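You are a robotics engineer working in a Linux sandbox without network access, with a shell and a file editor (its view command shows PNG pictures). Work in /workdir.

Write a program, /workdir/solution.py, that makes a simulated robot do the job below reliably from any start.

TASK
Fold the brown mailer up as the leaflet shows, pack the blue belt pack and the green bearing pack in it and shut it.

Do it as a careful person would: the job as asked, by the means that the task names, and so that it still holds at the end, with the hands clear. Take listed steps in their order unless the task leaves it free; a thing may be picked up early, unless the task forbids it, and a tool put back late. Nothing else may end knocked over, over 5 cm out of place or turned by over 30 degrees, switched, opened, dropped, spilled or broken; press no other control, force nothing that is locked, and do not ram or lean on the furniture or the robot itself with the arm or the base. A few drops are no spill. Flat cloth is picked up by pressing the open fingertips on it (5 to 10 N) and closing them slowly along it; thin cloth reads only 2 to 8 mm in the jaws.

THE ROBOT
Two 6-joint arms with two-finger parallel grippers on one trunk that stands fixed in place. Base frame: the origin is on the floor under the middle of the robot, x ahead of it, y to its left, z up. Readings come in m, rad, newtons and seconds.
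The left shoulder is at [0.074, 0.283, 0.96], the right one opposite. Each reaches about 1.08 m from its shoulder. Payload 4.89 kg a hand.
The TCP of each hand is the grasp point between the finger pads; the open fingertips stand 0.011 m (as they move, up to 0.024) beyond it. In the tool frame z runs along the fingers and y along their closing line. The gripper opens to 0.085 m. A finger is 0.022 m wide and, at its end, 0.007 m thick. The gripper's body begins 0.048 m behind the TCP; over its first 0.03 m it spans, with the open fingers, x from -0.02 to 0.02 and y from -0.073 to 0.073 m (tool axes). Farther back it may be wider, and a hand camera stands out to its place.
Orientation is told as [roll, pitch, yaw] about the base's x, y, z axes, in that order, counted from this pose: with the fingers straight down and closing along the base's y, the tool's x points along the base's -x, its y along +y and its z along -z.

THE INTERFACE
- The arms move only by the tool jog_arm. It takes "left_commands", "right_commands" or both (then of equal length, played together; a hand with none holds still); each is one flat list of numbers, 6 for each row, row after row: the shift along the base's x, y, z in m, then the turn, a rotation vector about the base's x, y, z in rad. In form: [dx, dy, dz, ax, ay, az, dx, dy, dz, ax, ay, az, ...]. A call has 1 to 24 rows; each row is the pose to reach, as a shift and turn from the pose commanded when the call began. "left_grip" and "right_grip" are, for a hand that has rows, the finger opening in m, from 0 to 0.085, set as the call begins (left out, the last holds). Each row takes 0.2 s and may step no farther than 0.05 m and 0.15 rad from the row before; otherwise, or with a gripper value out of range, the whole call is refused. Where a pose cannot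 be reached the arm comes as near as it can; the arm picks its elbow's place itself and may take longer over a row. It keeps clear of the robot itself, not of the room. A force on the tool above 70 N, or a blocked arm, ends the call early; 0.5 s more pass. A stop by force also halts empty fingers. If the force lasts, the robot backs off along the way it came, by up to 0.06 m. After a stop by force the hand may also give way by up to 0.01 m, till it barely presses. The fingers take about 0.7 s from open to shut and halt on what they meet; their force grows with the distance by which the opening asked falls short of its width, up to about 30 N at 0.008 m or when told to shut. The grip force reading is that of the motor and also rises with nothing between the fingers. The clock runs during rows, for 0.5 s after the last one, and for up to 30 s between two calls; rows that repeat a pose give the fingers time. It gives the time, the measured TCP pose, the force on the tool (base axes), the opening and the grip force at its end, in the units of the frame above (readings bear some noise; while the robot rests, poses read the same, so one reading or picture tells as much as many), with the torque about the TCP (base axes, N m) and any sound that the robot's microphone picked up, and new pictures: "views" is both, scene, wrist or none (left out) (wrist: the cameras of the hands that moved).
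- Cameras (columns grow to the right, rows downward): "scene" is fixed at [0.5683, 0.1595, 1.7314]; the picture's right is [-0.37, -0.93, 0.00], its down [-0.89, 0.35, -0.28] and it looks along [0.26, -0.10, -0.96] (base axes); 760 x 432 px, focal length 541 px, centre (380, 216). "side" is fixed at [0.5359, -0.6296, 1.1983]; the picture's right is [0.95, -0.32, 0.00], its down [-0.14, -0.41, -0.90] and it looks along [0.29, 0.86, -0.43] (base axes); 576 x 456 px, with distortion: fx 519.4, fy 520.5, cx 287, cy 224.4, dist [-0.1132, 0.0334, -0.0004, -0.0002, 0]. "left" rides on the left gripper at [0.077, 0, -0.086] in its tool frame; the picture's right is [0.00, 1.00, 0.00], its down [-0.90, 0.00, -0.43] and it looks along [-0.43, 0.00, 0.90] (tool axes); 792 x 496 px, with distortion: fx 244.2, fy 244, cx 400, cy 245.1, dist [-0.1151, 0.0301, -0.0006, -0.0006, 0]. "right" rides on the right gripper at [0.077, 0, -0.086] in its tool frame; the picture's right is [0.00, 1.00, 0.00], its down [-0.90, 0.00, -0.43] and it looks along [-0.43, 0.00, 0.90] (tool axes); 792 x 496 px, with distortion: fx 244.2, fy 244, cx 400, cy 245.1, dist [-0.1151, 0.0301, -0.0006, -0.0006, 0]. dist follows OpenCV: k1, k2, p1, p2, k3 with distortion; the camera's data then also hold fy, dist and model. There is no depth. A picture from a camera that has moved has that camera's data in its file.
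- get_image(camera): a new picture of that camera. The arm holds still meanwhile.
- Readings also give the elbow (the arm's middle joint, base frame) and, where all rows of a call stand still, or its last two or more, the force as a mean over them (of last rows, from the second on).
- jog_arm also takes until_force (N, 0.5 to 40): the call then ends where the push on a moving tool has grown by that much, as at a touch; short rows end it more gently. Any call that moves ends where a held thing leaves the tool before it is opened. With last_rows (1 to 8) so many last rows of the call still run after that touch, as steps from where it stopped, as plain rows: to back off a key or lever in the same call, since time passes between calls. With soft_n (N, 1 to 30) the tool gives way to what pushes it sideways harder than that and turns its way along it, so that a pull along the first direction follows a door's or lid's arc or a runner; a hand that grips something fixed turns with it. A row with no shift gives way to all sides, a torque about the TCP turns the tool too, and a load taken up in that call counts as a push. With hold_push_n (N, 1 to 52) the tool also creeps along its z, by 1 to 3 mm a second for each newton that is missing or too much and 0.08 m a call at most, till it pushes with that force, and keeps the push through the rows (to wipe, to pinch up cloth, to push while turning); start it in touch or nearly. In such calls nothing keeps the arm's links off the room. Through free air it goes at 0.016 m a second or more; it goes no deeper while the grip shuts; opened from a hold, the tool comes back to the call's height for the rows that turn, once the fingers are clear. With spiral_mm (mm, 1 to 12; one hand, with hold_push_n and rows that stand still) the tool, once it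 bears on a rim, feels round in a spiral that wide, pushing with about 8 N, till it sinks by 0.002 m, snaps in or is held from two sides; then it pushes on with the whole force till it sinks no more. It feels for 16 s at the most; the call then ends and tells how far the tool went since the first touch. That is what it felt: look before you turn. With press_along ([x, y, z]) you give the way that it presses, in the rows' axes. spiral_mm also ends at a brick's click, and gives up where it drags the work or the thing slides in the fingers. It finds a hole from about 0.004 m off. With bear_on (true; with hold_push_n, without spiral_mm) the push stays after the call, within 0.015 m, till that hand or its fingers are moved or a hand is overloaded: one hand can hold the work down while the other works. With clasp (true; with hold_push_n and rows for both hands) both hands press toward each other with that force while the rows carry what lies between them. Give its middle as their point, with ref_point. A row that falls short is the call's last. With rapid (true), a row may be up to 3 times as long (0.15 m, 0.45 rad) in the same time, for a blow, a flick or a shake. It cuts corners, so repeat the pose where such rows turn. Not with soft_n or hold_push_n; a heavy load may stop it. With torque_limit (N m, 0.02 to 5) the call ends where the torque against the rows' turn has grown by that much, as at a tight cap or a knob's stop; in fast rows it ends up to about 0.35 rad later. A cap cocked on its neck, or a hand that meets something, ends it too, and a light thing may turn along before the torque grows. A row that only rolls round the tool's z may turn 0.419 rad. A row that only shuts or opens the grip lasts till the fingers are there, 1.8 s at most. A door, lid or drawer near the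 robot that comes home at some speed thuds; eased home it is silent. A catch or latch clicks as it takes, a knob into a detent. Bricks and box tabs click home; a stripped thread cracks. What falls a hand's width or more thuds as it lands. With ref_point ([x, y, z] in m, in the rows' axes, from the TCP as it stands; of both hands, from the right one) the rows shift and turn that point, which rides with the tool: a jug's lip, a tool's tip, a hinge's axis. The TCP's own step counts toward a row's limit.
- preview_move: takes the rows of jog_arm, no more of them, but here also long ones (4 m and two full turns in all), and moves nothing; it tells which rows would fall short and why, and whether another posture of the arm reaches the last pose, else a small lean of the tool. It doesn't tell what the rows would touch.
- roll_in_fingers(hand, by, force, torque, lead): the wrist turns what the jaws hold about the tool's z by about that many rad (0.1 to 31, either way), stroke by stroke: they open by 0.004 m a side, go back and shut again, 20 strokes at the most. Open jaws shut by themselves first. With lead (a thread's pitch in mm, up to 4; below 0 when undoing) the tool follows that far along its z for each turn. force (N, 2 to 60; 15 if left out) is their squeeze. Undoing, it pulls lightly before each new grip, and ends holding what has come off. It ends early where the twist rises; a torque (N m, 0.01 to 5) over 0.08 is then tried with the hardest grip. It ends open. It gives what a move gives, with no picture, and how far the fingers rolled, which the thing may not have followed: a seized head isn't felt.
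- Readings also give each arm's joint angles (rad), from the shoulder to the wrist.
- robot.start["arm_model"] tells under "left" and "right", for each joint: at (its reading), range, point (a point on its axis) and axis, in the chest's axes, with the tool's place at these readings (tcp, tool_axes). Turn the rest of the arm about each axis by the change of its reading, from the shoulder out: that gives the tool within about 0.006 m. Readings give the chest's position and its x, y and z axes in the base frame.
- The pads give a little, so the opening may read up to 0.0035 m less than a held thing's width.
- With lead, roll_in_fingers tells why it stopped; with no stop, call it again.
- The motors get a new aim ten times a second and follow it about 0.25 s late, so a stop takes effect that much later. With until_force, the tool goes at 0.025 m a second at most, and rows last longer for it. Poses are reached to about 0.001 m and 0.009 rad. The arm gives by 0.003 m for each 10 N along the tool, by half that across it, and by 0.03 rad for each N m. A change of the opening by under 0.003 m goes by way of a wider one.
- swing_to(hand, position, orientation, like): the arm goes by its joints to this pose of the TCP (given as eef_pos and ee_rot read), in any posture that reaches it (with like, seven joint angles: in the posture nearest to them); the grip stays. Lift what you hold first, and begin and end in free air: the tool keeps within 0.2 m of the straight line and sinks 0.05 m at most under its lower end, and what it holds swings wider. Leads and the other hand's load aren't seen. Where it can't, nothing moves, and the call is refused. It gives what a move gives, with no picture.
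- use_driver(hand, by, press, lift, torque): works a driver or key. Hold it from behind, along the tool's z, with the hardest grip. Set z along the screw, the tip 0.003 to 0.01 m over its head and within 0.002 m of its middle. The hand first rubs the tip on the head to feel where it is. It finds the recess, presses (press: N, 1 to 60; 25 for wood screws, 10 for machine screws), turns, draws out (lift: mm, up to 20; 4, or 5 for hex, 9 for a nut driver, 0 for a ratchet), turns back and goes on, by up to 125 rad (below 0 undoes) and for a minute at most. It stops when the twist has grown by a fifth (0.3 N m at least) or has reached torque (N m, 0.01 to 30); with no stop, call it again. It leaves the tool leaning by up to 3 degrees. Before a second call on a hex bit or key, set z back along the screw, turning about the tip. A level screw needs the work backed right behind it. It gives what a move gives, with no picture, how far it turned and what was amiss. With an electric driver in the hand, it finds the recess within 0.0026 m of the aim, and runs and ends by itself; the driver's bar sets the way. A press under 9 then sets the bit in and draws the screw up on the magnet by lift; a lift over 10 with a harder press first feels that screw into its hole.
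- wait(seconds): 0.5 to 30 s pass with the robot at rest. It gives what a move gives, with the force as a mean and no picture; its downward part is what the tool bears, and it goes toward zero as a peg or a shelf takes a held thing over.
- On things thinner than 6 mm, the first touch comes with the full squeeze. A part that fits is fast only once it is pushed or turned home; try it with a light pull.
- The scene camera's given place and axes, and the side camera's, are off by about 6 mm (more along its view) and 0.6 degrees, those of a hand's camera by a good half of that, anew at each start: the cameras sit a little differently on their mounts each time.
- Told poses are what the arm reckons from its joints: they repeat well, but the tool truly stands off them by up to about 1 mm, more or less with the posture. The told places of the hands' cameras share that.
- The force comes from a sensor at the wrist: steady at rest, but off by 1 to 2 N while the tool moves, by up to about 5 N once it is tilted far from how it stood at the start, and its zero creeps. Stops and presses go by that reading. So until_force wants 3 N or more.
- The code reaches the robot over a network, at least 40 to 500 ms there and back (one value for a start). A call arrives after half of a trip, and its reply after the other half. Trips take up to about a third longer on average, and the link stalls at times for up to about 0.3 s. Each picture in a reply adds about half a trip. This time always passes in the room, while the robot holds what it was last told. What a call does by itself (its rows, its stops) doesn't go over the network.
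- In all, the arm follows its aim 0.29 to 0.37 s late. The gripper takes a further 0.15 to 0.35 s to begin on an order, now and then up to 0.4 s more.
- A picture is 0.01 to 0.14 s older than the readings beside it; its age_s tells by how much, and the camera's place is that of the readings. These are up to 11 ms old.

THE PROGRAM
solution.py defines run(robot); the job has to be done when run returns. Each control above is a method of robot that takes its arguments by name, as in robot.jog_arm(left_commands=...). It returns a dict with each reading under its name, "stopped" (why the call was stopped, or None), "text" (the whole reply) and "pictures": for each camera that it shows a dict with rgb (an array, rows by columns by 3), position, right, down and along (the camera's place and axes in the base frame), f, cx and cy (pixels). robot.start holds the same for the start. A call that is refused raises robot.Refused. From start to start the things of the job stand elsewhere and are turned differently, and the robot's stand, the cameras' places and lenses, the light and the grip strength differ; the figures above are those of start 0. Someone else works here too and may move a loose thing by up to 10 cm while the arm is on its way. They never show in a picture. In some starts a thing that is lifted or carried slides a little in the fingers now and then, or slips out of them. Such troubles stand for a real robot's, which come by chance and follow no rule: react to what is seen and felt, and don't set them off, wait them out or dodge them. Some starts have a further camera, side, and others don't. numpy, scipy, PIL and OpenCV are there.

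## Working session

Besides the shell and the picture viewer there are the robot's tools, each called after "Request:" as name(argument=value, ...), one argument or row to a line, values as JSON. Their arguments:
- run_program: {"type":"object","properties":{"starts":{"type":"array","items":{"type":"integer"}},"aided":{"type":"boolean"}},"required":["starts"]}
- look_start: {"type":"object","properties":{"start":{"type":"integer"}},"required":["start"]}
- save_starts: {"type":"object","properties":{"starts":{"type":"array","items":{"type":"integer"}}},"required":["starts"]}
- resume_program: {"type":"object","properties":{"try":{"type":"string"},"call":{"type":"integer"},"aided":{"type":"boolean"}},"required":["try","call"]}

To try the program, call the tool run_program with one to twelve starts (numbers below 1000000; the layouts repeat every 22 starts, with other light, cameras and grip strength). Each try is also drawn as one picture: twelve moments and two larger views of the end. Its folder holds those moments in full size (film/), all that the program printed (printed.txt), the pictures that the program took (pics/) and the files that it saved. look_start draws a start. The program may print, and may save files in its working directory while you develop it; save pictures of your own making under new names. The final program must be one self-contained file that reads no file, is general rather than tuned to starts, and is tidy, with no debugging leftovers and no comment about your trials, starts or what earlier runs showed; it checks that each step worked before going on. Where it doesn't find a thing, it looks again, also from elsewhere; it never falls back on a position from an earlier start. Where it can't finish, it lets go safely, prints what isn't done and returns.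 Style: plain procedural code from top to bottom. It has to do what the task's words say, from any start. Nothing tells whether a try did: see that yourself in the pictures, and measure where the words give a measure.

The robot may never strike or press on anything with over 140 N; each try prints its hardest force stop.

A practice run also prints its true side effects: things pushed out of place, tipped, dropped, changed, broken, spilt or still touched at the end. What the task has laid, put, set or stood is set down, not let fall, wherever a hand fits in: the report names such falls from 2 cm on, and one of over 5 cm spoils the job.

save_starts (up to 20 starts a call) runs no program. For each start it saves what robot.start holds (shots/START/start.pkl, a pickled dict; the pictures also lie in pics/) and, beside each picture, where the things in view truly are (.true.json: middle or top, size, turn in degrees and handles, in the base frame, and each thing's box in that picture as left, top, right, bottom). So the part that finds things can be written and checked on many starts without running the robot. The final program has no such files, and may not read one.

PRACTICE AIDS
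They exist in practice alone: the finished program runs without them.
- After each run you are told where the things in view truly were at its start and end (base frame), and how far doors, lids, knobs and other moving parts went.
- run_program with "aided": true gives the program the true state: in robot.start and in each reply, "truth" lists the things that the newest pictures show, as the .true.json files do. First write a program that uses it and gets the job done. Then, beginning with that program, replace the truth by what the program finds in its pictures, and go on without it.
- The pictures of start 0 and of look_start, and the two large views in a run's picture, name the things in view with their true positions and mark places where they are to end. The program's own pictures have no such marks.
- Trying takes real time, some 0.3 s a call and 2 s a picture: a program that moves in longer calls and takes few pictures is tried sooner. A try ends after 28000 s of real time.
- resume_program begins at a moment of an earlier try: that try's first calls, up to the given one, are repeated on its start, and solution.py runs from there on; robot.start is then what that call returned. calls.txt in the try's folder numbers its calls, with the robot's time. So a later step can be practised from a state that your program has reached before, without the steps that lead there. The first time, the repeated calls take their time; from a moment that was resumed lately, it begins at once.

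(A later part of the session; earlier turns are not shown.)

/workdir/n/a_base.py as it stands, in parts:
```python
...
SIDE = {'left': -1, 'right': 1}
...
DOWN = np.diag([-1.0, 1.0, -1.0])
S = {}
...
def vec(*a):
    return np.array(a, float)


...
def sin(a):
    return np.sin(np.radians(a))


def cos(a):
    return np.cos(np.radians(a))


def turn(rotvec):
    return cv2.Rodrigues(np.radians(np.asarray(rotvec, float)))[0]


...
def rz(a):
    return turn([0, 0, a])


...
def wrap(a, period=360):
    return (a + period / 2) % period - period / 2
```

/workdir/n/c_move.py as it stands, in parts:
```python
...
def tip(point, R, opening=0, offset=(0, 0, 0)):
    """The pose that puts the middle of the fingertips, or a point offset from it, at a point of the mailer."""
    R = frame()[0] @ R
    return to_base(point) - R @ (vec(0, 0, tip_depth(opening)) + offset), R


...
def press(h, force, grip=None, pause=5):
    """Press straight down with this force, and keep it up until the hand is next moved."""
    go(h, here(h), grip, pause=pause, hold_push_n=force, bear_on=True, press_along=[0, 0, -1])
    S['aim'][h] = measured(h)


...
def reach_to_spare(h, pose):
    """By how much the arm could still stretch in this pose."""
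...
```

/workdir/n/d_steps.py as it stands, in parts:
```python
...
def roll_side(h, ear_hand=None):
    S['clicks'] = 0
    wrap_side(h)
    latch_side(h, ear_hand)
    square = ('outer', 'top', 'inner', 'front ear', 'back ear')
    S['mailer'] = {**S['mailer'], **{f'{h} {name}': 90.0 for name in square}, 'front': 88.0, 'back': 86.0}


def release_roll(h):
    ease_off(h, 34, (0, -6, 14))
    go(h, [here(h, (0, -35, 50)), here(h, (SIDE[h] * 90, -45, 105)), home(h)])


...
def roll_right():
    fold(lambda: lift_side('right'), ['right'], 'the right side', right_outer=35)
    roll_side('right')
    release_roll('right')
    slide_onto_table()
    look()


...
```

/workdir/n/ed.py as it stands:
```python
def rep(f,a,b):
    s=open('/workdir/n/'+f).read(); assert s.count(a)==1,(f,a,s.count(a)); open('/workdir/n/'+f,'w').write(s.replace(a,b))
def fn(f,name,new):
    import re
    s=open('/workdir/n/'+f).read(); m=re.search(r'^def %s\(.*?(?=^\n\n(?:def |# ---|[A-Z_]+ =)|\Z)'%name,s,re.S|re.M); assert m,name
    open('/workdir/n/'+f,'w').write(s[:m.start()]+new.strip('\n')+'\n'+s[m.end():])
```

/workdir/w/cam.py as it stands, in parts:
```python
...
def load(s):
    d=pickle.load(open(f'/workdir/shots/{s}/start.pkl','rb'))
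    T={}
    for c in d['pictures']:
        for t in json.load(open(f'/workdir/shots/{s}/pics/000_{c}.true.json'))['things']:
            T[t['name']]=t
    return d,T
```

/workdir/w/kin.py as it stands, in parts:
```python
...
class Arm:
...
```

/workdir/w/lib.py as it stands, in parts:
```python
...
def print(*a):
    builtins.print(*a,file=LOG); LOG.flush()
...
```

```bash
cd /workdir && cat n/z_dev.py n/dry.py n/t.py lg n/M.py w/kin.py
```

```text
# ======== DEV LAYER ========
import inspect as _insp, pickle as _pk, time as _tm, base64 as _b64
_L=open('log.txt','w'); _D=[]; _T={}; _N=[0]
_NM={'front wall':'front','back wall':'back','lid':'lid','tuck flap':'flap'}
for _h in HANDS: _NM.update({_h+' outer wall':_h+' outer',_h+' wall top':_h+' top',_h+' inner wall':_h+' inner',_h+' front ear':_h+' front ear',_h+' back ear':_h+' back ear',_h+' lid wing':_h+' wing'})
_SH={v:(''.join(w[0] for w in v.split()) if ' ' in v else v) for v in _NM.values()}
def _log(*a): print(*a,file=_L); _L.flush()
_SKIP={'move','go','both','<lambda>','jog_arm','get_image','take','<listcomp>','set_grip','_w','fold','_look','_where','_fp'}
def _where():
    f=[x for x in _insp.stack(0)[1:] if x.function not in _SKIP]
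    return f[0].function if f[0].function not in('press','bear_down','ease_off') else f[0].function[:4]+'/'+[x.function for x in f if x.function not in('press','bear_down','ease_off')][0]
def _truth(r):
    T={t['name']:t for t in r.get('truth') or []}; _T.update(T); return T
def _tq(T):
    if 'brown mailer' not in T: return None
    m=T['brown mailer']; a=m['yaw']; A=[(0,0)]; B=[m['centre'][:2]]
    for k,p in {'left outer wall':(-93.3,0),'right outer wall':(93.3,0),'front wall':(0,-56.5),'back wall':(0,56.5)}.items():
        if 'brown mailer '+k in T: A.append(p); B.append(T['brown mailer '+k]['pivot'][:2])
    A=vec(*A); B=1000*vec(*B)
    if len(A)>2:
        a0=A-A.mean(0); b0=B-B.mean(0); a=float(np.clip(np.degrees(np.arctan2((a0[:,0]*b0[:,1]-a0[:,1]*b0[:,0]).sum(),(a0*b0).sum())),a-.5,a+.5))
    return (B-A@rz(a)[:2,:2].T).mean(0),a,m['tilt']
def _tline(T,est=False):
    s=''; t=_tq(T)
    if t and 'mailer' in S: s+='off(%.1f %.1f %.1f t%d)'%(*to_mailer(vec(*t[0],740))[:2],wrap(t[1]-S['mailer']['yaw']),t[2])
    for k,v in _NM.items():
        if 'brown mailer '+k in T:
            a=T['brown mailer '+k]['now']; e=S['mailer'][v] if est else a
            if abs(e-a)>5 or v in('front','back') or abs(a)>3 and not (80<a<95 and (v.endswith(('ear','outer')) or est)): s+=' %s=%.0f'%(_SH[v],a)+('(%.0f)'%e if abs(e-a)>2.5 else '')
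    return s
class _Proxy:
    def __init__(s,r): s.r=r; s.start=r.start; s.Refused=r.Refused; s.seen={}
    def get_image(s,camera,quiet=False):
        r=s.r.get_image(camera=camera); _N[0]+=1; s.seen.update(_truth(r)); p=r['pictures'][camera]
        cv2.imwrite('d%03d_%s.png'%(_N[0],camera),p['rgb'][...,::-1])
        _D.append(dict(n=_N[0],c=camera,cam={k:v for k,v in p.items() if k!='rgb'},truth=r.get('truth'),where=_where(),est=S.get('mailer')))
        _pk.dump(_D,open('data.pkl','wb')); return r
    def jog_arm(s,**k):
        r=s.r.jog_arm(**k); _N[0]+=1; old=S['reply']; S['reply']=r; w=_where(); s.seen={}
        t='#%d %.0fs %s'%(_N[0],r['time_s'],w); hs=[h for h in HANDS if h+'_commands' in k]
        for h in hs: t+=' %s(%.1f %.1f %.1f) F(%.0f %.0f %.0f) w%.1f/%.0f'%(h[0].upper(),*tip_of(h),*(frame()[0].T@vec(*r[h+'_force'])),opening_of(h),r[h+'_grip_force']) if 'mailer' in S else ''
        x=[l for l in r['text'].split('\n') if not l.startswith(('left_','right_','time_s','chest','stops so far','left joints','right joints'))]
        t+=' '+' | '.join('TOUCH' if 'by as much as was asked' in l else l[:150] for l in x)
        if w in WATCH and _AID:
            s.get_image(hs[0]); t+='  >#%d '%_N[0]+_tline(s.seen)
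        _log(t); return r
_look0=look
def _look(*a,**k):
    try: ok=_look0(*a,**k)
    finally: _D[-1]['fit']=S['mailer']
    _log('   LOOK #%d %s ok=%d a=%.2f (%.0f %.0f %.1f)'%(_N[0],_where(),ok,S['agree'],S['mailer']['x'],S['mailer']['y'],S['mailer']['yaw']),_tline(S['robot'].seen,True) if _AID else ' '.join('%s=%.0f'%(_SH[k],S['mailer'][k]) for k in _SH if abs(S['mailer'][k])>4 and (' ' not in k or not 80<S['mailer'][k]<96))); return ok
look=_look
_fp0=find_pack
def _fp(shots,q,name,*a):
    f=_fp0(shots,q,name,*a); t=[v for k,v in _T.items() if k.startswith(name+' b')]
    _log('   PACK',name,len(shots),f and '%.2f (%.0f %.0f) %.0f'%(f[0],*to_mailer(f[1])[:2],wrap(f[2]-S['mailer']['yaw'],180)),t and 'true (%.0f %.0f %.0f) %.0f'%(*to_mailer(1000*vec(*t[0]['centre'])),wrap(t[0]['yaw']-S['mailer']['yaw'],180))); return f
find_pack=_fp
_cg0=choose_grip
def choose_grip(name):
    g=_cg0(name); _log('   GRIP',g and list(g.values())); return g
_STEPS=[l.strip()[:-2] for l in _insp.getsource(run).split('\n') if l.startswith(' '*8) and l.strip().endswith('()') and 'let_go' not in l] if 0 else STEPNAMES
def _wrapstep(name):
    f=globals()[name]
    def _w():
        global RESUME
        if RESUME:
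            if RESUME[0]!=name: return
            S.update(_pk.loads(_b64.b64decode(RESUME[2]))); _N[0]=RESUME[1]; RESUME=None
        st=_b64.b64encode(_pk.dumps({k:v for k,v in S.items() if k not in('robot','shots','survey','reply')}|{'reply':{k:v for k,v in S['reply'].items() if k not in('pictures','truth')}})).decode()
        open('states.txt','a').write('%s %d %s\n'%(name,_N[0],st)); _log('== %s call %d'%(name,_N[0]),'edge %.1f %.1f'%overhang() if 'edge' in S else '')
        if name==STOP: raise SystemExit
        f()
    globals()[name]=_w
for _n in _STEPS: _wrapstep(_n)
_run0=run; _lg0=let_go
def let_go():
    import sys; _log('GIVE UP',repr(sys.exc_info()[1]))
    for c in('scene','left','right'): S['robot'].get_image(c)
    _log(_tline(S['robot'].seen)); _lg0()
def run(robot):
    global _AID
    _AID='truth' in robot.start or RESUME is not None and AIDED
    try: _run0(_Proxy(robot))
    except SystemExit: pass
    except Exception:
        import traceback; _log(traceback.format_exc())
    _log('END cpu %.0f'%_tm.process_time())
# offline dry run of the new program: kinematics only, perception replaced by truth.  python3 n/dry.py 0,1,2
import sys,os,inspect,traceback; sys.path.insert(0,'/workdir/w'); os.chdir('/tmp')
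from kin import Arm,Rot
import cam as C
for f in('a_base','b_see','c_move','d_steps'): exec(compile(open('/workdir/n/%s.py'%f).read(),f,'exec'))
SK={'jog_arm','move','go','both','<lambda>','set_grip','press','bear_down','ease_off','fold','<listcomp>'}
def caps(A):
    x,R,P,Ax=A.fk(A.q); w2=P[4]+Ax[4]*((P[5]-P[4])@Ax[4]); el=P[2]+Ax[1]*((P[1]-P[2])@Ax[1]); z=R[:,2]
    L=[(P[1],el,.06),(el,P[2],.06),(P[2],P[3],.045),(P[3]-.04*unit(P[4]-P[3]),P[4],.045),(P[4]-.05*unit(w2-P[4]),w2,.045),(w2-.05*z,x-.07*z,.042),(x-.09*z+.075*R[:,0],x-.09*z,.025),(x-.06*z-.05*R[:,1],x-.06*z+.05*R[:,1],.02)]
    t=np.linspace(0,1,7)[:,None]
    return np.vstack([a+(b-a)*t for a,b,r in L]),np.repeat([r for a,b,r in L],7)
def boxd(P,r,lo,hi): return (np.linalg.norm(np.maximum(np.maximum(lo-P,P-hi),0),axis=1)-r).min()
def clear(A,h):
    (P,r),(Q,q)=caps(A[h]),caps(A[OTHER[h]])
    arm=(np.linalg.norm(P[:,None]-Q,axis=2)-r[:,None]-q).min()
    beam=min(boxd(P[14:],r[14:],vec(-.1,-.56,.9),vec(.165,.56,.96)),boxd(P[14:],r[14:],vec(-.05,-.05,0),vec(.05,.05,1.8)),boxd(P[14:],r[14:],P[0]*0+vec(0,-SIDE[h]*.42-.06,.96),vec(.12,-SIDE[h]*.42+.06,1.1)))
    c=vec(*LEAF['centre']); L=(P-c)@rz(LEAF['yaw']); sl=np.linspace(-1,1,9)
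    leaf=min(boxd(L,r,vec(-.21,.075*t-.01,.142*t-.018),vec(.21,.075,.142*t+.018)) for t in sl)
    return arm,beam,leaf
class Fake:
    class Refused(Exception): pass
    def __init__(s,d):
        s.A={h:Arm(h) for h in HANDS}
        for h in HANDS: s.A[h].q=np.array(d[h+'_joint angles'])[[0,1,3,4,5,6]]
        s.c={h:(np.array(d[h+'_eef_pos']),Rot.from_euler('xyz',d[h+'_ee_rot']).as_matrix()@DOWN) for h in HANDS}
        s.w={h:.085 for h in HANDS}; s.bad={}; s.start=s.rep(); s.t=0; s.n=0; s.tt={}
    def rep(s,stopped=None,text=''):
        r=dict(stopped=stopped,text=text)
        for h in HANDS:
            p,R=s.c[h]; r[h+'_eef_pos']=p; r[h+'_ee_rot']=Rot.from_matrix(R@DOWN.T).as_euler('xyz'); r[h+'_force']=np.zeros(3); r[h+'_grip_width']=s.w[h]
        return r
    def jog_arm(s,**k):
        st=[f.function for f in inspect.stack(0)]; fn=[f for f in st if f not in SK][0]; s.n+=1; stopped=None; t0=s.t
        for h in HANDS:
            if h+'_commands' not in k: continue
            w=k.get(h+'_grip',s.w[h]); assert 0<=w<=.085,(fn,w); s.w[h]=w; p0,Q=s.c[h]; rows=np.reshape(k[h+'_commands'],(-1,6)); assert 1<=len(rows)<=24
            if w==0: s.w[h]={'hold_ears':.005,'wrap_side':.01,'take_lid':.003,'pick_up':S.get('gw',0)/1000}.get(fn,0)
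            d=np.diff(np.vstack([np.zeros(6),rows]),axis=0)
            if np.linalg.norm(d[:,:3],axis=1).max()>.05 or np.linalg.norm(d[:,3:],axis=1).max()>.15: print('  ROW TOO LONG',fn,np.linalg.norm(d[:,:3],axis=1).max(),np.linalg.norm(d[:,3:],axis=1).max())
            if 'until_force' in k and ('bear_down' in st or fn=='feel_table' or fn=='latch_side'): rows=rows[-1:]*.5; stopped='touch'
            s.t=t0+.2*len(rows)+.8+(np.linalg.norm(d[:,:3],axis=1).sum()/.025 if 'until_force' in k else 0)
            for row in rows:
                s.c[h]=(p0+row[:3],Rot.from_rotvec(row[3:]).as_matrix()@Q); e,a=s.A[h].to(*s.c[h],n=1); q=s.A[h].q
                if e>.002 and os.environ.get('V'): print('   far',fn,h,np.round(to_mailer(1000*s.c[h][0])),round(e*1000),round(reach_to_spare(h,(1000*s.c[h][0],s.c[h][1]))),np.round(q,2))
                b=s.bad.setdefault((fn,h[0]),[0,9,9,9,9,9,9,9]); b[0]=max(b[0],e*1000,a*300); b[1]=min(b[1],q[2]); b[2]=min(b[2],abs(np.sin(q[4])))
                b[3]=min(b[3],np.minimum(q-s.A[h].rng[:,0],s.A[h].rng[:,1]-q)[[0,1,3,4,5]].min()); b[4]=min(b[4],s.A[h].fk(q)[2][3:,2].min()-.74); b[5:]=np.minimum(b[5:],clear(s.A,h))
        s.tt[fn]=s.tt.get(fn,0)+s.t-t0
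        return s.rep(stopped,'click' if fn=='latch_side' else '')
def take(*c): return []
def stands_out(*a): return False

def learn_card(*a): return True
if os.environ.get('X'): exec(os.environ['X'])
def find_blank():
    m=T['brown mailer']; S['mailer']=flat_mailer(m['centre'][0]*1000,m['centre'][1]*1000,m['yaw']); return None
def calibrate(s,h): return {**S['mailer'],'z':740.},1
def find_edge(s,q): return EDGE
def look(*h,**e):
    S['shots']=[]; S['mailer']={**S['mailer'],**{k.replace('_',' '):v for k,v in e.items()}}; return True
def find_pack(shots,q,name,*a):
    if S.get(name): return S[name]
    t=[v for k,v in T.items() if k.startswith(name+' b')][0]; return 1,1000*vec(*t['centre']),t['yaw']
_pb=push_blue_back
def push_blue_back(): _pb(); S['blue']=(1,to_base((0,27,16)),S['mailer']['yaw'])
_cg=choose_grip
def choose_grip(name):
    g=_cg(name); S['gw']=g['width']; print('  ',name,np.round(pack_place(name)[0][:2]),round(pack_place(name)[1]),g and [v if isinstance(v,str) else round(v) for v in g.values()]); return g
for n in eval('[%s]'%sys.argv[1]):
    d,T=C.load(n); S.clear(); f=Fake(d); n%=22
    EDGE=(0,vec(600,10)) if n in(9,12) else (-90,vec(660 if n in(16,18) else 610,0))
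    LEAF=T.get('mailer leaflet') or dict(centre=[1.12,.1,.883],yaw=-90); print('START',n)
    try: run(f)
    except Exception: traceback.print_exc()
    print('  t',round(f.t),'calls',f.n)
    for k,v in f.bad.items():
        o=[n+'=%.2f'%x for n,x,l in zip('far elbow wrist limit low arm beam leaf'.split(),v,(0,.25,.25,.1,.06,.02,.03,.02)) if (x>1 if n=='far' else x<l)]
        if o: print('    ',*k,*o)
    if len(sys.argv)>2: print({k:round(v) for k,v in f.tt.items()})
import sys,pickle,json,time,glob
sys.path.insert(0,'/workdir/w')
exec(open('/workdir/n/a_base.py').read()); exec(open('/workdir/n/b_see.py').read())
import cam as C
np.set_printoptions(precision=2,suppress=True,linewidth=200)
NAMES={'front wall':'front','back wall':'back','lid':'lid','tuck flap':'flap'}
for h in HANDS:
    NAMES.update({h+' outer wall':h+' outer',h+' wall top':h+' top',h+' inner wall':h+' inner',h+' front ear':h+' front ear',h+' back ear':h+' back ear',h+' lid wing':h+' wing'})
def overlay(shot,q,reach=3):
    im=np.clip(shot['rgb'][...,::-1]*(200/np.percentile(shot['rgb'],95)),0,255).astype(np.uint8).copy()
    q={**q,**shot.get('fixed',{})}
    m=silhouette(shot,q)[::2,::2]; im[(m-cv2.erode(m,np.ones((2,2))))>0]=(255,0,0)
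    mm=match_outline(shot,q,reach)
    if mm:
        R,t=place_panels(q); P=np.einsum('nij,nj->ni',R[mm['panel']],mm['flat'])+t[mm['panel']]; px=project(shot,q,P)[0]
        px=px+mm['normal']*(mm['goal']-(px*mm['normal']).sum(1))[:,None]
        for p in px: cv2.circle(im,(int(round(p[0])),int(round(p[1]))),1,(0,0,255),-1)
    return im
def mos(ims,n=2,sz=None):
    sz=sz or (ims[0].shape[1],ims[0].shape[0]); ims=[cv2.resize(i,sz) for i in ims]
    while len(ims)%n: ims.append(ims[0]*0)
    cv2.imwrite('/tmp/m.png',np.vstack([np.hstack(ims[i:i+n]) for i in range(0,len(ims),n)]))
def truth_q(q,tr):
    q=dict(q); T={t['name']:t for t in tr}
    for k,v in NAMES.items():
        if 'brown mailer '+k in T: q[v]=T['brown mailer '+k]['now']
    if 'brown mailer' in T:
        m=T['brown mailer']; a=m['yaw']; A=[(0,0)]; B=[m['centre'][:2]]
        for k,p in {'left outer wall':(-93.3,0),'right outer wall':(93.3,0),'front wall':(0,-56.5),'back wall':(0,56.5)}.items():
            if 'brown mailer '+k in T: A.append(p); B.append(T['brown mailer '+k]['pivot'][:2])
        A=vec(*A); B=1000*vec(*B)
        if len(A)>2:
            a0=A-A.mean(0); b0=B-B.mean(0); a=float(np.clip(np.degrees(np.arctan2((a0[:,0]*b0[:,1]-a0[:,1]*b0[:,0]).sum(),(a0*b0).sum())),a-.5,a+.5))
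        q['x'],q['y']=(B-A@rz(a)[:2,:2].T).mean(0); q['yaw']=a
    return q
def load_run(r):
    D=pickle.load(open('/workdir/runs/%s/data.pkl'%r,'rb')); q=flat_mailer(0,0,0)
    for d in D:
        q=truth_q(q,d['truth'] or []); d['q']=q
        d['shot']=lambda d=d: make_shot(d['c'],{**d['cam'],'rgb':cv2.imread('/workdir/runs/%s/d%03d_%s.png'%(r,d['n'],d['c']))[...,::-1]})
    return D
CAM={(h,i):(3 if i<3 else 0.35) for h in HANDS for i in range(6)}
import base64
def states(r):
    out={}
    for l in open('/workdir/runs/%s/states.txt'%r):
        a=l.split(); out[a[0]]=pickle.loads(base64.b64decode(a[2]))
    return out
def cardim(sh):
    c=cardness(sh); im=np.dstack([np.nan_to_num(c)*255]*3).astype(np.uint8); im[np.isnan(c)]=(0,0,160); return im
#!/bin/bash
# lg run_start [from-regex] [lines] [grep]
d=/workdir/runs/$1; [ -z "$1" ] && d=$(ls -dt /workdir/runs/* | head -1); echo $d; sed -E "s/(left|right) joints allow a turn about the tool's z of: \[[^]]*\]( \| )?//g; s/; the commanded pose is now the measured one//; s/ (lt|rt)=9[1-3]//g; s/ (li|ri)=8[6-8]//g" $d/log.txt | cut -c1-210 | sed -n "/${2:-.}/,\$p" | grep -E "${4:-.}" | head -${3:-200}; cut -c1-200 $d/printed.txt | tail -1
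import cv2,numpy as np,sys
def M(fs,out='/tmp/a.png',sz=(792,496),n=2):
    ims=[cv2.resize(cv2.imread(f) if isinstance(f,str) else f,sz) for f in fs]
    while len(ims)%n: ims.append(ims[0]*0)
    cv2.imwrite(out,np.vstack([np.hstack(ims[i:i+n]) for i in range(0,len(ims),n)]))
if __name__=='__main__': M(['/workdir/runs/'+a for a in sys.argv[1:]],n=2 if len(sys.argv)<6 else 3,sz=(792,496) if len(sys.argv)<6 else (528,330))
import numpy as np,pickle
from scipy.spatial.transform import Rotation as Rot
_s=pickle.load(open('/workdir/shots/7/start.pkl','rb'))
IDX=[0,1,3,4,5,6]
class Arm:
    def __init__(s,h):
        m=_s['arm_model'][h]; s.h=h
        s.at=np.array(m['at'])[IDX]; s.rng=np.array(m['range'])[IDX]; s.pt=np.array(m['point'])[IDX]+[0,0,.96]; s.ax=np.array(m['axis'])[IDX]
        s.ax/=np.linalg.norm(s.ax,axis=1)[:,None]
        s.tcp=np.array(m['tcp'])+[0,0,.96]; s.R=np.array(m['tool_axes']).T; s.q=s.at.copy()
    def fk(s,q):
        R=np.eye(3); t=np.zeros(3); P=[];A=[]
        for i in range(6):
            P.append(R@s.pt[i]+t); A.append(R@s.ax[i])
            a=s.ax[i]; d=q[i]-s.at[i]; K=np.array([[0,-a[2],a[1]],[a[2],0,-a[0]],[-a[1],a[0],0]])
            Q=np.eye(3)+np.sin(d)*K+(1-np.cos(d))*K@K
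            t=t+R@(s.pt[i]-Q@s.pt[i]); R=R@Q
        return R@s.tcp+t,R@s.R,np.array(P),np.array(A)
    def ik(s,p,R,q=None,it=40):
        q=(s.q if q is None else q).copy()
        for i in range(it):
            x,Q,P,A=s.fk(q); e=np.r_[p-x,.3*Rot.from_matrix(R@Q.T).as_rotvec()]
            if np.abs(e).max()<1e-4: break
            J=np.vstack([np.cross(A,x-P).T,.3*A.T])
            d=J.T@np.linalg.solve(J@J.T+(1e-5+.5*min(e@e,.01))*np.eye(6),e); d*=min(1,.15/np.abs(d).max())
            q=np.clip(q+d,s.rng[:,0],s.rng[:,1])
        return q,np.linalg.norm(e[:3]),np.linalg.norm(e[3:])/.3
    def to(s,p,R,n=None):
        x,Q,_,_=s.fk(s.q); r=Rot.from_matrix(R@Q.T).as_rotvec()
        n=n or int(max(1,np.linalg.norm(p-x)/.05,np.linalg.norm(r)/.2))
        for i in range(1,n+1):
            s.q,e,a=s.ik(x+(p-x)*i/n,Rot.from_rotvec(r*i/n).as_matrix()@Q)
        return e,a
```

```bash
cd /workdir && ./lg 047_start26 "== prepare_sides" 75 | cut -c1-170; ls runs | tail -20
```

```text
/workdir/runs/047_start26
== prepare_sides call 65 edge 26.1 0.2
#66 156s lift_side L(-187.8 -46.6 -24.9) F(-2 1 2) w0.0/19 
#67 159s lift_side L(-118.5 -39.6 93.6) F(-2 1 2) w0.0/19 
#68 163s lift_side L(-219.8 -19.9 134.9) F(0 0 1) w0.0/18 
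   LOOK #69 prepare_sides ok=1 a=0.86 (635 94 -90.5) off(-1.3 0.4 -0.1 t0) front=66 back=67 rw=53(48)
#70 167s right_walls L(-75.8 100.0 42.1) F(-1 1 0) w0.0/19 
#71 169s right_walls L(-76.9 69.2 43.2) F(-1 10 2) w0.0/18 
#72 171s right_walls L(-180.3 99.5 110.0) F(-0 1 0) w0.0/19 
#73 174s right_walls L(-76.2 -100.6 42.3) F(-1 1 2) w0.0/18 
#74 175s right_walls L(-75.9 -67.0 41.8) F(-1 -3 1) w0.0/19 
#75 177s right_walls L(-180.0 -99.7 109.3) F(-1 1 1) w0.0/18 
#76 180s right_walls L(-200.0 0.0 134.8) F(0 0 0) w0.0/19 
#77 182s ease/free_base R(33.2 17.4 5.4) F(0 0 0) w44.3/0 
#78 184s free_base R(200.8 -0.3 135.3) F(0 0 -0) w0.0/17 
   LOOK #80 prepare_sides ok=1 a=0.86 (634 94 -90.5) off(-1.9 1.3 -0.0 t0) lo=37 lfe=88(82) lw=48 rbe=80 rw=53
#81 188s hold_ears R(93.3 10.8 27.1) F(1 -0 -0) w25.9/0 
#82 190s hold_ears R(91.1 11.2 26.6) F(1 -0 0) w3.2/18 
#83 192s hold_ears R(90.5 10.2 8.9) F(0 -1 17) w3.2/18 
#84 194s hold_ears R(91.0 9.1 9.0) F(-1 -0 3) w3.2/18 
   LOOK #85 hold_ears ok=1 a=0.76 (633 93 -91.7) off(-0.4 6.2 1.5 t0) front=80(88) back=92 lw=48 rfe=90(81) rbe=90(80) rw=53
#86 200s lean_lid_back L(-30.2 136.7 51.7) F(-0 1 4) w0.0/14 
#87 204s lean_lid_back L(-200.2 -0.1 134.8) F(-0 0 0) w0.0/19 
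   LOOK #88 prepare_sides ok=1 a=0.74 (635 93 -92.3) off(-0.0 6.0 1.3 t0) front=79(87) back=92(86) lid=-57(-51) lw=48 rfe=90(81) rbe=90(80) rw=53
== roll_left call 88 edge 26.3 -2.1
#89 208s wrap_side L(-178.0 -4.1 54.2) F(-1 2 1) w29.9/0 
#90 212s wrap_side L(-81.4 -3.4 46.9) F(-2 1 4) w59.0/1 
#91 213s wrap_side L(-75.2 -4.7 43.4) F(-4 1 5) w59.8/1 
#92 215s wrap_side L(-73.6 -4.3 43.0) F(2 1 5) w56.5/2 
#93 217s wrap_side L(-76.6 -5.3 37.7) F(2 0 3) w62.3/4 
#94 219s wrap_side L(-75.1 -4.5 35.4) F(1 -0 3) w46.1/2 
#95 220s wrap_side L(-75.4 -4.3 26.2) F(0 0 4) w45.7/1 
#96 222s wrap_side L(-74.9 -4.3 25.7) F(2 1 2) w43.2/1 
#97 223s wrap_side L(-78.5 -4.5 17.1) F(1 2 3) w42.8/1 
#98 226s wrap_side L(-77.9 -4.4 16.3) F(1 1 3) w35.6/1 
#99 227s wrap_side L(-83.4 -4.7 14.3) F(2 0 4) w36.0/1 
#100 229s wrap_side L(-83.7 -4.1 12.9) F(3 0 3) w23.8/2 
#101 230s wrap_side L(-86.8 -4.2 12.5) F(-2 1 1) w13.0/22 stopped in row 3 (left hand): the held thing left the tool
#102 232s wrap_side L(-88.5 -3.5 14.6) F(-2 2 -1) w9.7/23 
#103 234s latch_side L(-88.0 -3.5 14.5) F(-0 1 1) w13.0/2 
#104 237s latch_side L(-87.3 33.8 34.3) F(-1 -0 2) w14.0/1 
#105 238s latch_side L(-87.7 33.2 24.2) F(-1 -0 3) w14.0/1 TOUCH
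#106 241s latch_side L(-88.1 34.1 24.3) F(-3 1 2) w9.4/11 
#107 243s pres/latch_side L(-88.1 34.1 24.0) F(-3 0 24) w9.4/11 
#108 245s latch_side R(90.3 10.3 10.4) F(0 -0 -1) w24.1/0 
#109 247s pres/latch_side L(-88.0 33.9 21.2) F(-4 1 45) w9.7/11 heard: click, click
#110 254s pres/latch_side L(-87.6 33.6 21.3) F(-2 1 8) w9.7/12 
#111 258s free_ears R(200.0 -0.2 136.7) F(0 -0 -0) w24.1/0 
   LOOK #112 roll_left ok=1 a=0.81 (640 89 -93.2) off(-2.4 1.5 0.1 t0) front=84 back=86 lid=-56 lt=81(90) li=99(90) lw=48 rw=53(55)
== roll_right call 112 edge 31.7 -3.0
#113 262s lift_side R(188.1 -47.5 -22.9) F(1 -1 -0) w0.0/19 
#114 264s lift_side R(117.9 -40.8 95.8) F(2 -1 -1) w0.0/19 
#115 269s lift_side R(219.9 -20.3 137.1) F(1 -1 -0) w0.0/19 
   LOOK #116 roll_right ok=1 a=0.89 (643 89 -93.0) off(-1.0 -0.5 -0.1 t0) front=84 back=86 lid=-56 lt=81(90) li=99(90) lw=48(54) ro=37
#117 273s wrap_side R(177.3 -3.9 55.7) F(1 -1 -1) w29.9/0 
#118 277s wrap_side R(81.4 -4.5 47.8) F(1 0 1) w59.0/0 
#119 278s wrap_side R(74.0 -4.5 43.6) F(0 0 1) w59.0/1 
#120 280s wrap_side R(73.2 -4.6 43.4) F(-0 -2 1) w56.2/1 
#121 281s wrap_side R(76.0 -4.4 38.9) F(0 1 2) w56.2/1 
#122 283s wrap_side R(74.7 -4.6 36.4) F(0 -1 -0) w45.4/3 
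#123 284s wrap_side R(75.5 -4.5 30.7) F(-1 0 1) w49.0/1 stopped in row 1 (right hand): the held thing left the tool
#124 286s wrap_side R(75.3 -4.3 25.0) F(-2 -1 0) w46.1/2 
#125 288s wrap_side R(75.5 -4.2 24.7) F(-2 -1 0) w42.8/1 
#126 290s wrap_side R(78.5 -4.4 17.1) F(-0 -1 1) w42.8/1 
#127 291s wrap_side R(78.1 -4.2 15.3) F(-2 -1 0) w35.3/1 
#128 292s wrap_side R(84.1 -3.9 13.6) F(-1 -0 0) w35.3/1 
#129 294s wrap_side R(82.9 -4.1 12.7) F(-4 -1 -0) w24.1/2 
#130 296s wrap_side R(89.8 -4.0 15.2) F(-0 -0 1) w9.4/23 
#131 298s latch_side R(89.8 -4.0 15.3) F(1 -0 -0) w13.3/0 
#132 300s latch_side R(89.6 33.8 33.8) F(0 -1 -0) w13.3/0 
#133 302s latch_side R(89.2 33.9 21.3) F(1 -1 1) w13.3/0 heard: click, click | TOUCH
#134 304s latch_side R(88.9 34.2 21.4) F(0 -1 -0) w9.7/7 
#135 306s pres/latch_side R(89.1 34.4 20.1) F(0 1 25) w9.7/6 
#136 309s pres/latch_side R(89.0 34.0 18.6) F(4 -2 46) w9.7/6 
#137 311s pres/latch_side R(89.1 33.8 19.2) F(0 -2 7) w9.7/23 
#138 313s ease/release_roll R(89.9 27.3 30.2) F(1 -1 -1) w34.6/0 
The mailer is folded, packed and shut.
043_start2
043_start20
043_start21
043_start6
044_start17
045_start10
046_start10
047_start23
047_start25
047_start26
047_start27
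047_start29
047_start30
047_start32
047_start33
047_start35
047_start39
047_start40
047_start41
048_start10
```

```bash
cd /workdir && python3 - <<'E'
exec(open('/workdir/n/ed.py').read())
rep('d_steps.py',"""    roll_side('right')
    release_roll('right')
""","""    roll_side('right')
    press('left', 50, 7.5, pause=8)
    press('left', 8, 0)
    release_roll('right')
""")
E
cat n/ed.py; ./mk resume=047_start26:roll_right stop=pack_both
```

```text
def rep(f,a,b):
    s=open('/workdir/n/'+f).read(); assert s.count(a)==1,(f,a,s.count(a)); open('/workdir/n/'+f,'w').write(s.replace(a,b))
def fn(f,name,new):
    import re
    s=open('/workdir/n/'+f).read(); m=re.search(r'^def %s\(.*?(?=^\n\n(?:def |# ---|[A-Z_]+ =)|\Z)'%name,s,re.S|re.M); assert m,name
    open('/workdir/n/'+f,'w').write(s[:m.start()]+new.strip('\n')+'\n'+s[m.end():])
UNDEFINED _AID in jog_arm
UNDEFINED _AID in _look
resume 047_start26 call 112
```

Request:
resume_program(
  try="047_start26",
  call=112,
  aided=true,
)

```text
start 26: the program ran to its end; ended at 328 s after 33 calls; force stops 0; side effects: none; picture: runs/049_start26/film.png
truly, at the start (base frame, m): brown mailer middle [0.764, 0.075, 0.741], turned -125.0 degrees; blue belt pack middle [0.756, 0.307, 0.748], turned -144.0 degrees; brown mailer inside top [0.767, 0.072, 0.743], turned -125.0 degrees; green bearing pack middle [0.841, -0.225, 0.748], turned -141.0 degrees; brown mailer left front ear middle [0.761, 0.217, 0.741], turned to -0.0 degrees (shut 90.0, open 0.0); brown mailer front wall middle [0.694, 0.124, 0.741], turned to 0.0 degrees (shut 90.0, open 0.0); brown mailer right inner wall middle [0.657, -0.078, 0.741], turned to 0.0 degrees (shut 90.0, open 0.0); brown mailer left outer wall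 middle [0.835, 0.175, 0.741], turned to -0.0 degrees (shut 90.0, open 0.0); brown mailer right wall top middle [0.675, -0.052, 0.741], turned to 0.0 degrees (shut 90.0, open 0.0); brown mailer left wall top middle [0.853, 0.201, 0.741], turned to 0.0 degrees (shut 90.0, open 0.0); brown mailer left inner wall middle [0.872, 0.227, 0.741], turned to 0.0 degrees (shut 90.0, open 0.0); brown mailer right outer wall middle [0.693, -0.025, 0.741], turned to -0.0 degrees (shut 90.0, open 0.0); brown mailer right front ear middle [0.629, 0.029, 0.741], turned to -0.0 degrees (shut 90.0, open 0.0); brown mailer right back ear middle [0.767, -0.068, 0.741], turned to 0.0 degrees (shut 90.0, open 0.0)
truly, at the end (base frame, m): brown mailer middle [0.671, 0.047, 0.741], turned -93.0 degrees; blue belt pack middle [0.719, 0.346, 0.748], turned -170.0 degrees; brown mailer inside top [0.675, 0.047, 0.743], turned -93.0 degrees; green bearing pack middle [0.841, -0.225, 0.748], turned -141.0 degrees; brown mailer right wall top middle [0.667, -0.043, 0.8], turned to 89.7 degrees (shut 90.0, open 0.0); brown mailer right front ear middle [0.632, -0.041, 0.771], turned to 89.4 degrees (shut 90.0, open 0.0); brown mailer left wall top middle [0.676, 0.138, 0.8], turned to 90.3 degrees (shut 90.0, open 0.0); brown mailer right outer wall middle [0.666, -0.046, 0.771], turned to 89.5 degrees (shut 90.0, open 0.0); brown mailer right inner wall middle [0.667, -0.039, 0.771], turned to 89.6 degrees (shut 90.0, open 0.0); brown mailer left lid wing middle [0.777, 0.138, 0.842], turned to 47.5 degrees (shut 90.0, open 0.0); brown mailer right lid wing middle [0.766, -0.053, 0.843], turned to 52.6 degrees (shut 90.0, open 0.0); brown mailer right back ear middle [0.7, -0.044, 0.771],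 turned to 89.4 degrees (shut 90.0, open 0.0); brown mailer left outer wall middle [0.676, 0.141, 0.771], turned to 89.5 degrees (shut 90.0, open 0.0); brown mailer left inner wall middle [0.676, 0.134, 0.771], turned to 89.0 degrees (shut 90.0, open 0.0); brown mailer left back ear middle [0.71, 0.136, 0.771], turned to 89.4 degrees (shut 90.0, open 0.0); brown mailer left front ear middle [0.642, 0.139, 0.771], turned to 89.4 degrees (shut 90.0, open 0.0)
truly, parts that move: brown mailer left front ear turns from 90 (shut) to 0 (open) degrees: -0 at the start, -10.6 to 162.2 on the way, 89.4 at the end; brown mailer front wall turns from 90 (shut) to 0 (open) degrees: 0 at the start, -0.9 to 139.2 on the way, 84.5 at the end; brown mailer right inner wall turns from 90 (shut) to 0 (open) degrees: 0 at the start, 0 to 108.4 on the way, 89.6 at the end; brown mailer left outer wall turns from 90 (shut) to 0 (open) degrees: -0 at the start, -0 to 90.4 on the way, 89.5 at the end; brown mailer right wall top turns from 90 (shut) to 0 (open) degrees: 0 at the start, 0 to 91.4 on the way, 89.7 at the end; brown mailer left wall top turns from 90 (shut) to 0 (open) degrees: 0 at the start, 0 to 91.7 on the way, 90.3 at the end; brown mailer left inner wall turns from 90 (shut) to 0 (open) degrees: 0 at the start, 0 to 120.3 on the way, 89 at the end; brown mailer right outer wall turns from 90 (shut) to 0 (open) degrees: -0 at the start, -0 to 90.4 on the way, 89.5 at the end
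```

```bash
cd /workdir
ls shots/9 shots/9/pics shots/12/pics; python3 - <<'E'
import cv2,numpy as np,glob
ims=[]
for n in (9,12):
    for c in ('scene','left','right'):
        f=glob.glob('/workdir/shots/%d/pics/*%s.png'%(n,c))[0]; ims.append(cv2.resize(cv2.imread(f),(660,400)))
cv2.imwrite('/tmp/m.png',np.vstack([np.hstack(ims[:3]),np.hstack(ims[3:])]))
import pickle,json
for n in (9,12):
    d=pickle.load(open('/workdir/shots/%d/start.pkl'%n,'rb'))
    print({k:np.round(v,3).tolist() for k,v in d.items() if k.endswith(('eef_pos','ee_rot','angles'))}, list(d['pictures']))
    for t in json.load(open(glob.glob('/workdir/shots/%d/pics/*scene.true.json'%n)[0])):
        if not t['name'].startswith('brown mailer ') : print(t)
E
```

```text
shots/12/pics:
000_left.json
000_left.png
000_left.true.json
000_right.json
000_right.png
000_right.true.json
000_scene.json
000_scene.png
000_scene.true.json
000_side.json
000_side.png
000_side.true.json

shots/9:
pics
start.pkl

shots/9/pics:
000_left.json
000_left.png
000_left.true.json
000_right.json
000_right.png
000_right.true.json
000_scene.json
000_scene.png
000_scene.true.json
000_side.json
000_side.png
000_side.true.json
{'left_eef_pos': [0.423, 0.438, 0.996], 'left_ee_rot': [0.0, 0.002, 0.0], 'left_joint angles': [-0.428, -0.319, 0.0, 2.217, 1.894, 1.571, -0.428], 'right_eef_pos': [0.56, 0.002, 1.034], 'right_ee_rot': [0.0, 0.0, 0.0], 'right_joint angles': [0.496, 0.379, 0.0, 1.395, 1.773, 1.571, 0.496]} ['scene', 'right', 'left', 'side']Traceback (most recent call last):
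  File "<stdin>", line 12, in <module>
TypeError: string indices must be integers, not 'str'
```

View /tmp/m.png

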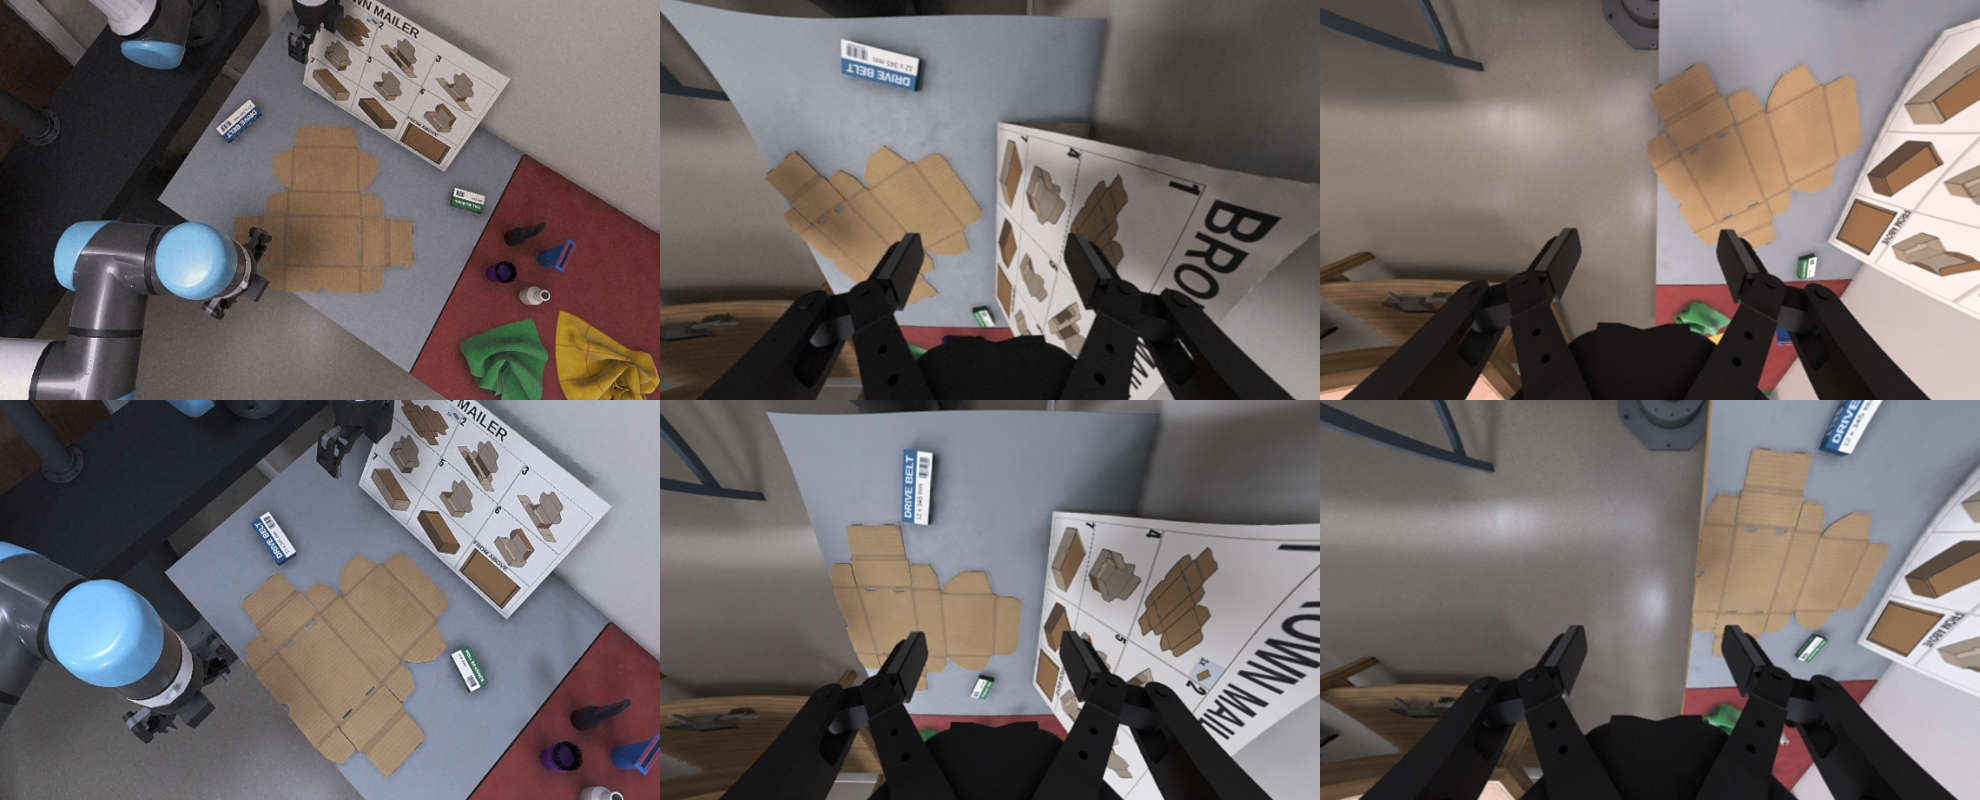

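```bash
cd /workdir
python3 - <<'E'
import sys; sys.path.insert(0,'/workdir/w')
import numpy as np, cam as C
from kin import Arm
np.set_printoptions(precision=3,suppress=True,linewidth=200)
for h in('left','right'):
    A=Arm(h); print(h); print(np.c_[A.at,A.rng,A.pt,A.ax])
for n in (9,12,0,16):
    d,T=C.load(n)
    print(n,{k:np.round(v,3).tolist() for k,v in d.items() if k.endswith(('eef_pos',))})
    for k,t in T.items():
        if not k.startswith('brown mailer '): print('  ',{a:b for a,b in t.items() if a!='box'})
E
```

```text
left
[[-0.127 -2.967  2.967  0.06   0.42   0.96   0.     0.    -1.   ]
 [ 0.095 -1.658  1.955  0.077  0.283  0.96  -0.127  0.992  0.   ]
 [ 1.683  0.035  2.862  0.101  0.418  1.383 -0.127  0.992  0.   ]
 [ 1.777 -1.152  4.765  0.481  0.467  1.302  0.127 -0.992  0.   ]
 [ 1.571 -2.967  2.967  0.498  0.341  1.302  0.992  0.127 -0.001]
 [-0.128 -3.054  3.054  0.597  0.353  1.202  0.001  0.     1.   ]]
right
[[ 0.117 -2.967  2.967  0.06  -0.42   0.96   0.     0.     1.   ]
 [ 0.158 -1.658  1.955  0.044 -0.283  0.96  -0.116  0.993  0.   ]
 [ 1.731  0.035  2.862  0.126 -0.405  1.38  -0.116  0.993  0.   ]
 [ 1.889 -1.152  4.765  0.495 -0.362  1.257  0.116 -0.993  0.   ]
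 [ 1.571 -2.967  2.967  0.481 -0.236  1.257 -0.993 -0.116  0.   ]
 [ 0.116 -3.054  3.054  0.58  -0.224  1.157 -0.    -0.    -1.   ]]
9 {'left_eef_pos': [0.423, 0.438, 0.996], 'right_eef_pos': [0.56, 0.002, 1.034]}
   {'name': 'brown mailer', 'centre': [0.621, 0.149, 0.741], 'size': [0.186, 0.113, 0.003], 'yaw': 31.0, 'tilt': 0, 'foot_top_z': [0.74, 0.743]}
   {'name': 'blue belt pack', 'centre': [0.287, 0.276, 0.748], 'size': [0.11, 0.045, 0.016], 'yaw': -105.0, 'tilt': 0, 'foot_top_z': [0.74, 0.756]}
   {'name': 'green bearing pack', 'centre': [0.871, 0.414, 0.748], 'size': [0.075, 0.04, 0.016], 'yaw': -163.0, 'tilt': 0, 'foot_top_z': [0.74, 0.756]}
   {'name': 'mailer leaflet', 'centre': [0.58, 0.52, 0.883], 'size': [0.42, 0.15, 0.285], 'yaw': 0.0, 'tilt': 0, 'foot_top_z': [0.74, 1.025]}
12 {'left_eef_pos': [0.442, 0.344, 1.016], 'right_eef_pos': [0.555, -0.076, 1.023]}
   {'name': 'brown mailer', 'centre': [0.603, 0.123, 0.741], 'size': [0.186, 0.113, 0.003], 'yaw': -2.0, 'tilt': 0, 'foot_top_z': [0.74, 0.743]}
   {'name': 'blue belt pack', 'centre': [0.333, 0.224, 0.748], 'size': [0.11, 0.045, 0.016], 'yaw': 170.0, 'tilt': 0, 'foot_top_z': [0.74, 0.756]}
   {'name': 'green bearing pack', 'centre': [0.798, 0.315, 0.748], 'size': [0.075, 0.04, 0.016], 'yaw': -20.0, 'tilt': 0, 'foot_top_z': [0.74, 0.756]}
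   {'name': 'mailer leaflet', 'centre': [0.58, 0.52, 0.883], 'size': [0.42, 0.15, 0.285], 'yaw': 0.0, 'tilt': 0, 'foot_top_z': [0.74, 1.025]}
0 {'left_eef_pos': [0.671, 0.347, 1.013], 'right_eef_pos': [0.551, -0.1, 1.064]}
   {'name': 'brown mailer', 'centre': [0.774, 0.085, 0.741], 'size': [0.186, 0.113, 0.003], 'yaw': -61.0, 'tilt': 0, 'foot_top_z': [0.74, 0.743]}
   {'name': 'blue belt pack', 'centre': [0.754, 0.39, 0.748], 'size': [0.11, 0.045, 0.016], 'yaw': -80.0, 'tilt': 0, 'foot_top_z': [0.74, 0.756]}
   {'name': 'green bearing pack', 'centre': [0.78, -0.173, 0.748], 'size': [0.075, 0.04, 0.016], 'yaw': -176.0, 'tilt': 0, 'foot_top_z': [0.74, 0.756]}
16 {'left_eef_pos': [0.487, 0.339, 0.972], 'right_eef_pos': [0.427, -0.524, 1.056]}
   {'name': 'brown mailer', 'centre': [0.778, 0.233, 0.741], 'size': [0.186, 0.113, 0.003], 'yaw': -67.0, 'tilt': 0, 'foot_top_z': [0.74, 0.743]}
   {'name': 'blue belt pack', 'centre': [1.033, 0.486, 0.748], 'size': [0.11, 0.045, 0.016], 'yaw': -94.0, 'tilt': 0, 'foot_top_z': [0.74, 0.756]}
   {'name': 'green bearing pack', 'centre': [0.973, -0.028, 0.748], 'size': [0.075, 0.04, 0.016], 'yaw': -58.0, 'tilt': 0, 'foot_top_z': [0.74, 0.756]}
```

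View /workdir/shots/9/pics/000_side.png

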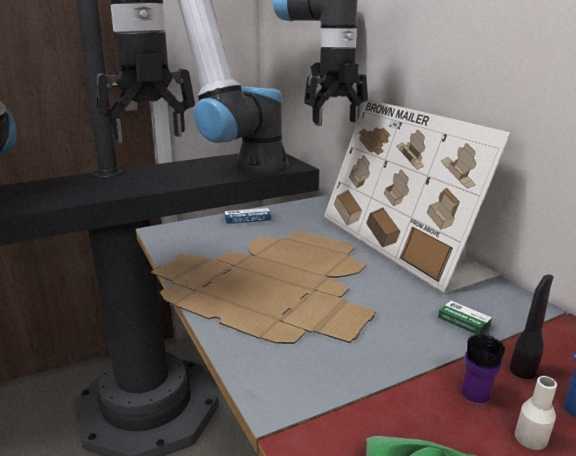

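```bash
cd /workdir && mkdir -p bak && cp -r n bak/n_ctx10a && python3 - <<'E'
exec(open('/workdir/n/ed.py').read())
fn('c_move.py','home','''
def sideways():
    """Whether the mailer's front is turned away from the robot, as on a table that stands beside it."""
    return wrap(S['mailer']['yaw'] + 90) > 55


def home(h):
    if sideways():
        return tip((-200, 0, 135), lean(camera=-150)) if h == 'left' else tip((-20, -190, 135), lean(20, -90))
    return tip((SIDE[h] * 200, 0, 135), lean())
''')
fn('d_steps.py','corner','''
def corner(h, end, gap, z):
    """A shut finger in the corner behind (end 1) or before (end -1) a side panel of the flat blank."""
    s, point = SIDE[h], (SIDE[h] * (141 + gap), end * (56 + gap), 0)
    camera = 90 if h == 'left' and S['beside'] else -90
    pose = lambda R, z: tip(point + vec(0, 0, z), R, offset=R.T @ rz(0) @ vec(0, 0, 0) + vec(-end * camera / 90 * 11, s * camera / 90 * 7, 0))
    leans = [lean(t, toward, camera) for toward in (-90, -90 - 50 * s) for t in range(10, 41, 3)]
    R = next((R for R in leans if reach_to_spare(h, pose(R, 110)) > 20), leans[-1])
    return pose(R if end > 0 else lean(camera=camera), z)
''')
E
python3 - <<'E'
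import numpy as np
exec(open('/workdir/n/a_base.py').read())
def lean(tilt=0, toward=0, camera=-90): return turn(tilt * vec(-sin(toward), cos(toward), 0)) @ rz(camera - 180) @ DOWN
np.set_printoptions(precision=2,suppress=True)
print(lean(0,0,-90)); print(lean(0,0,90))
E
```

```text
[[ 0. -1.  0.]
 [-1. -0.  0.]
 [ 0.  0. -1.]]
[[-0.  1.  0.]
 [ 1.  0.  0.]
 [ 0.  0. -1.]]
```

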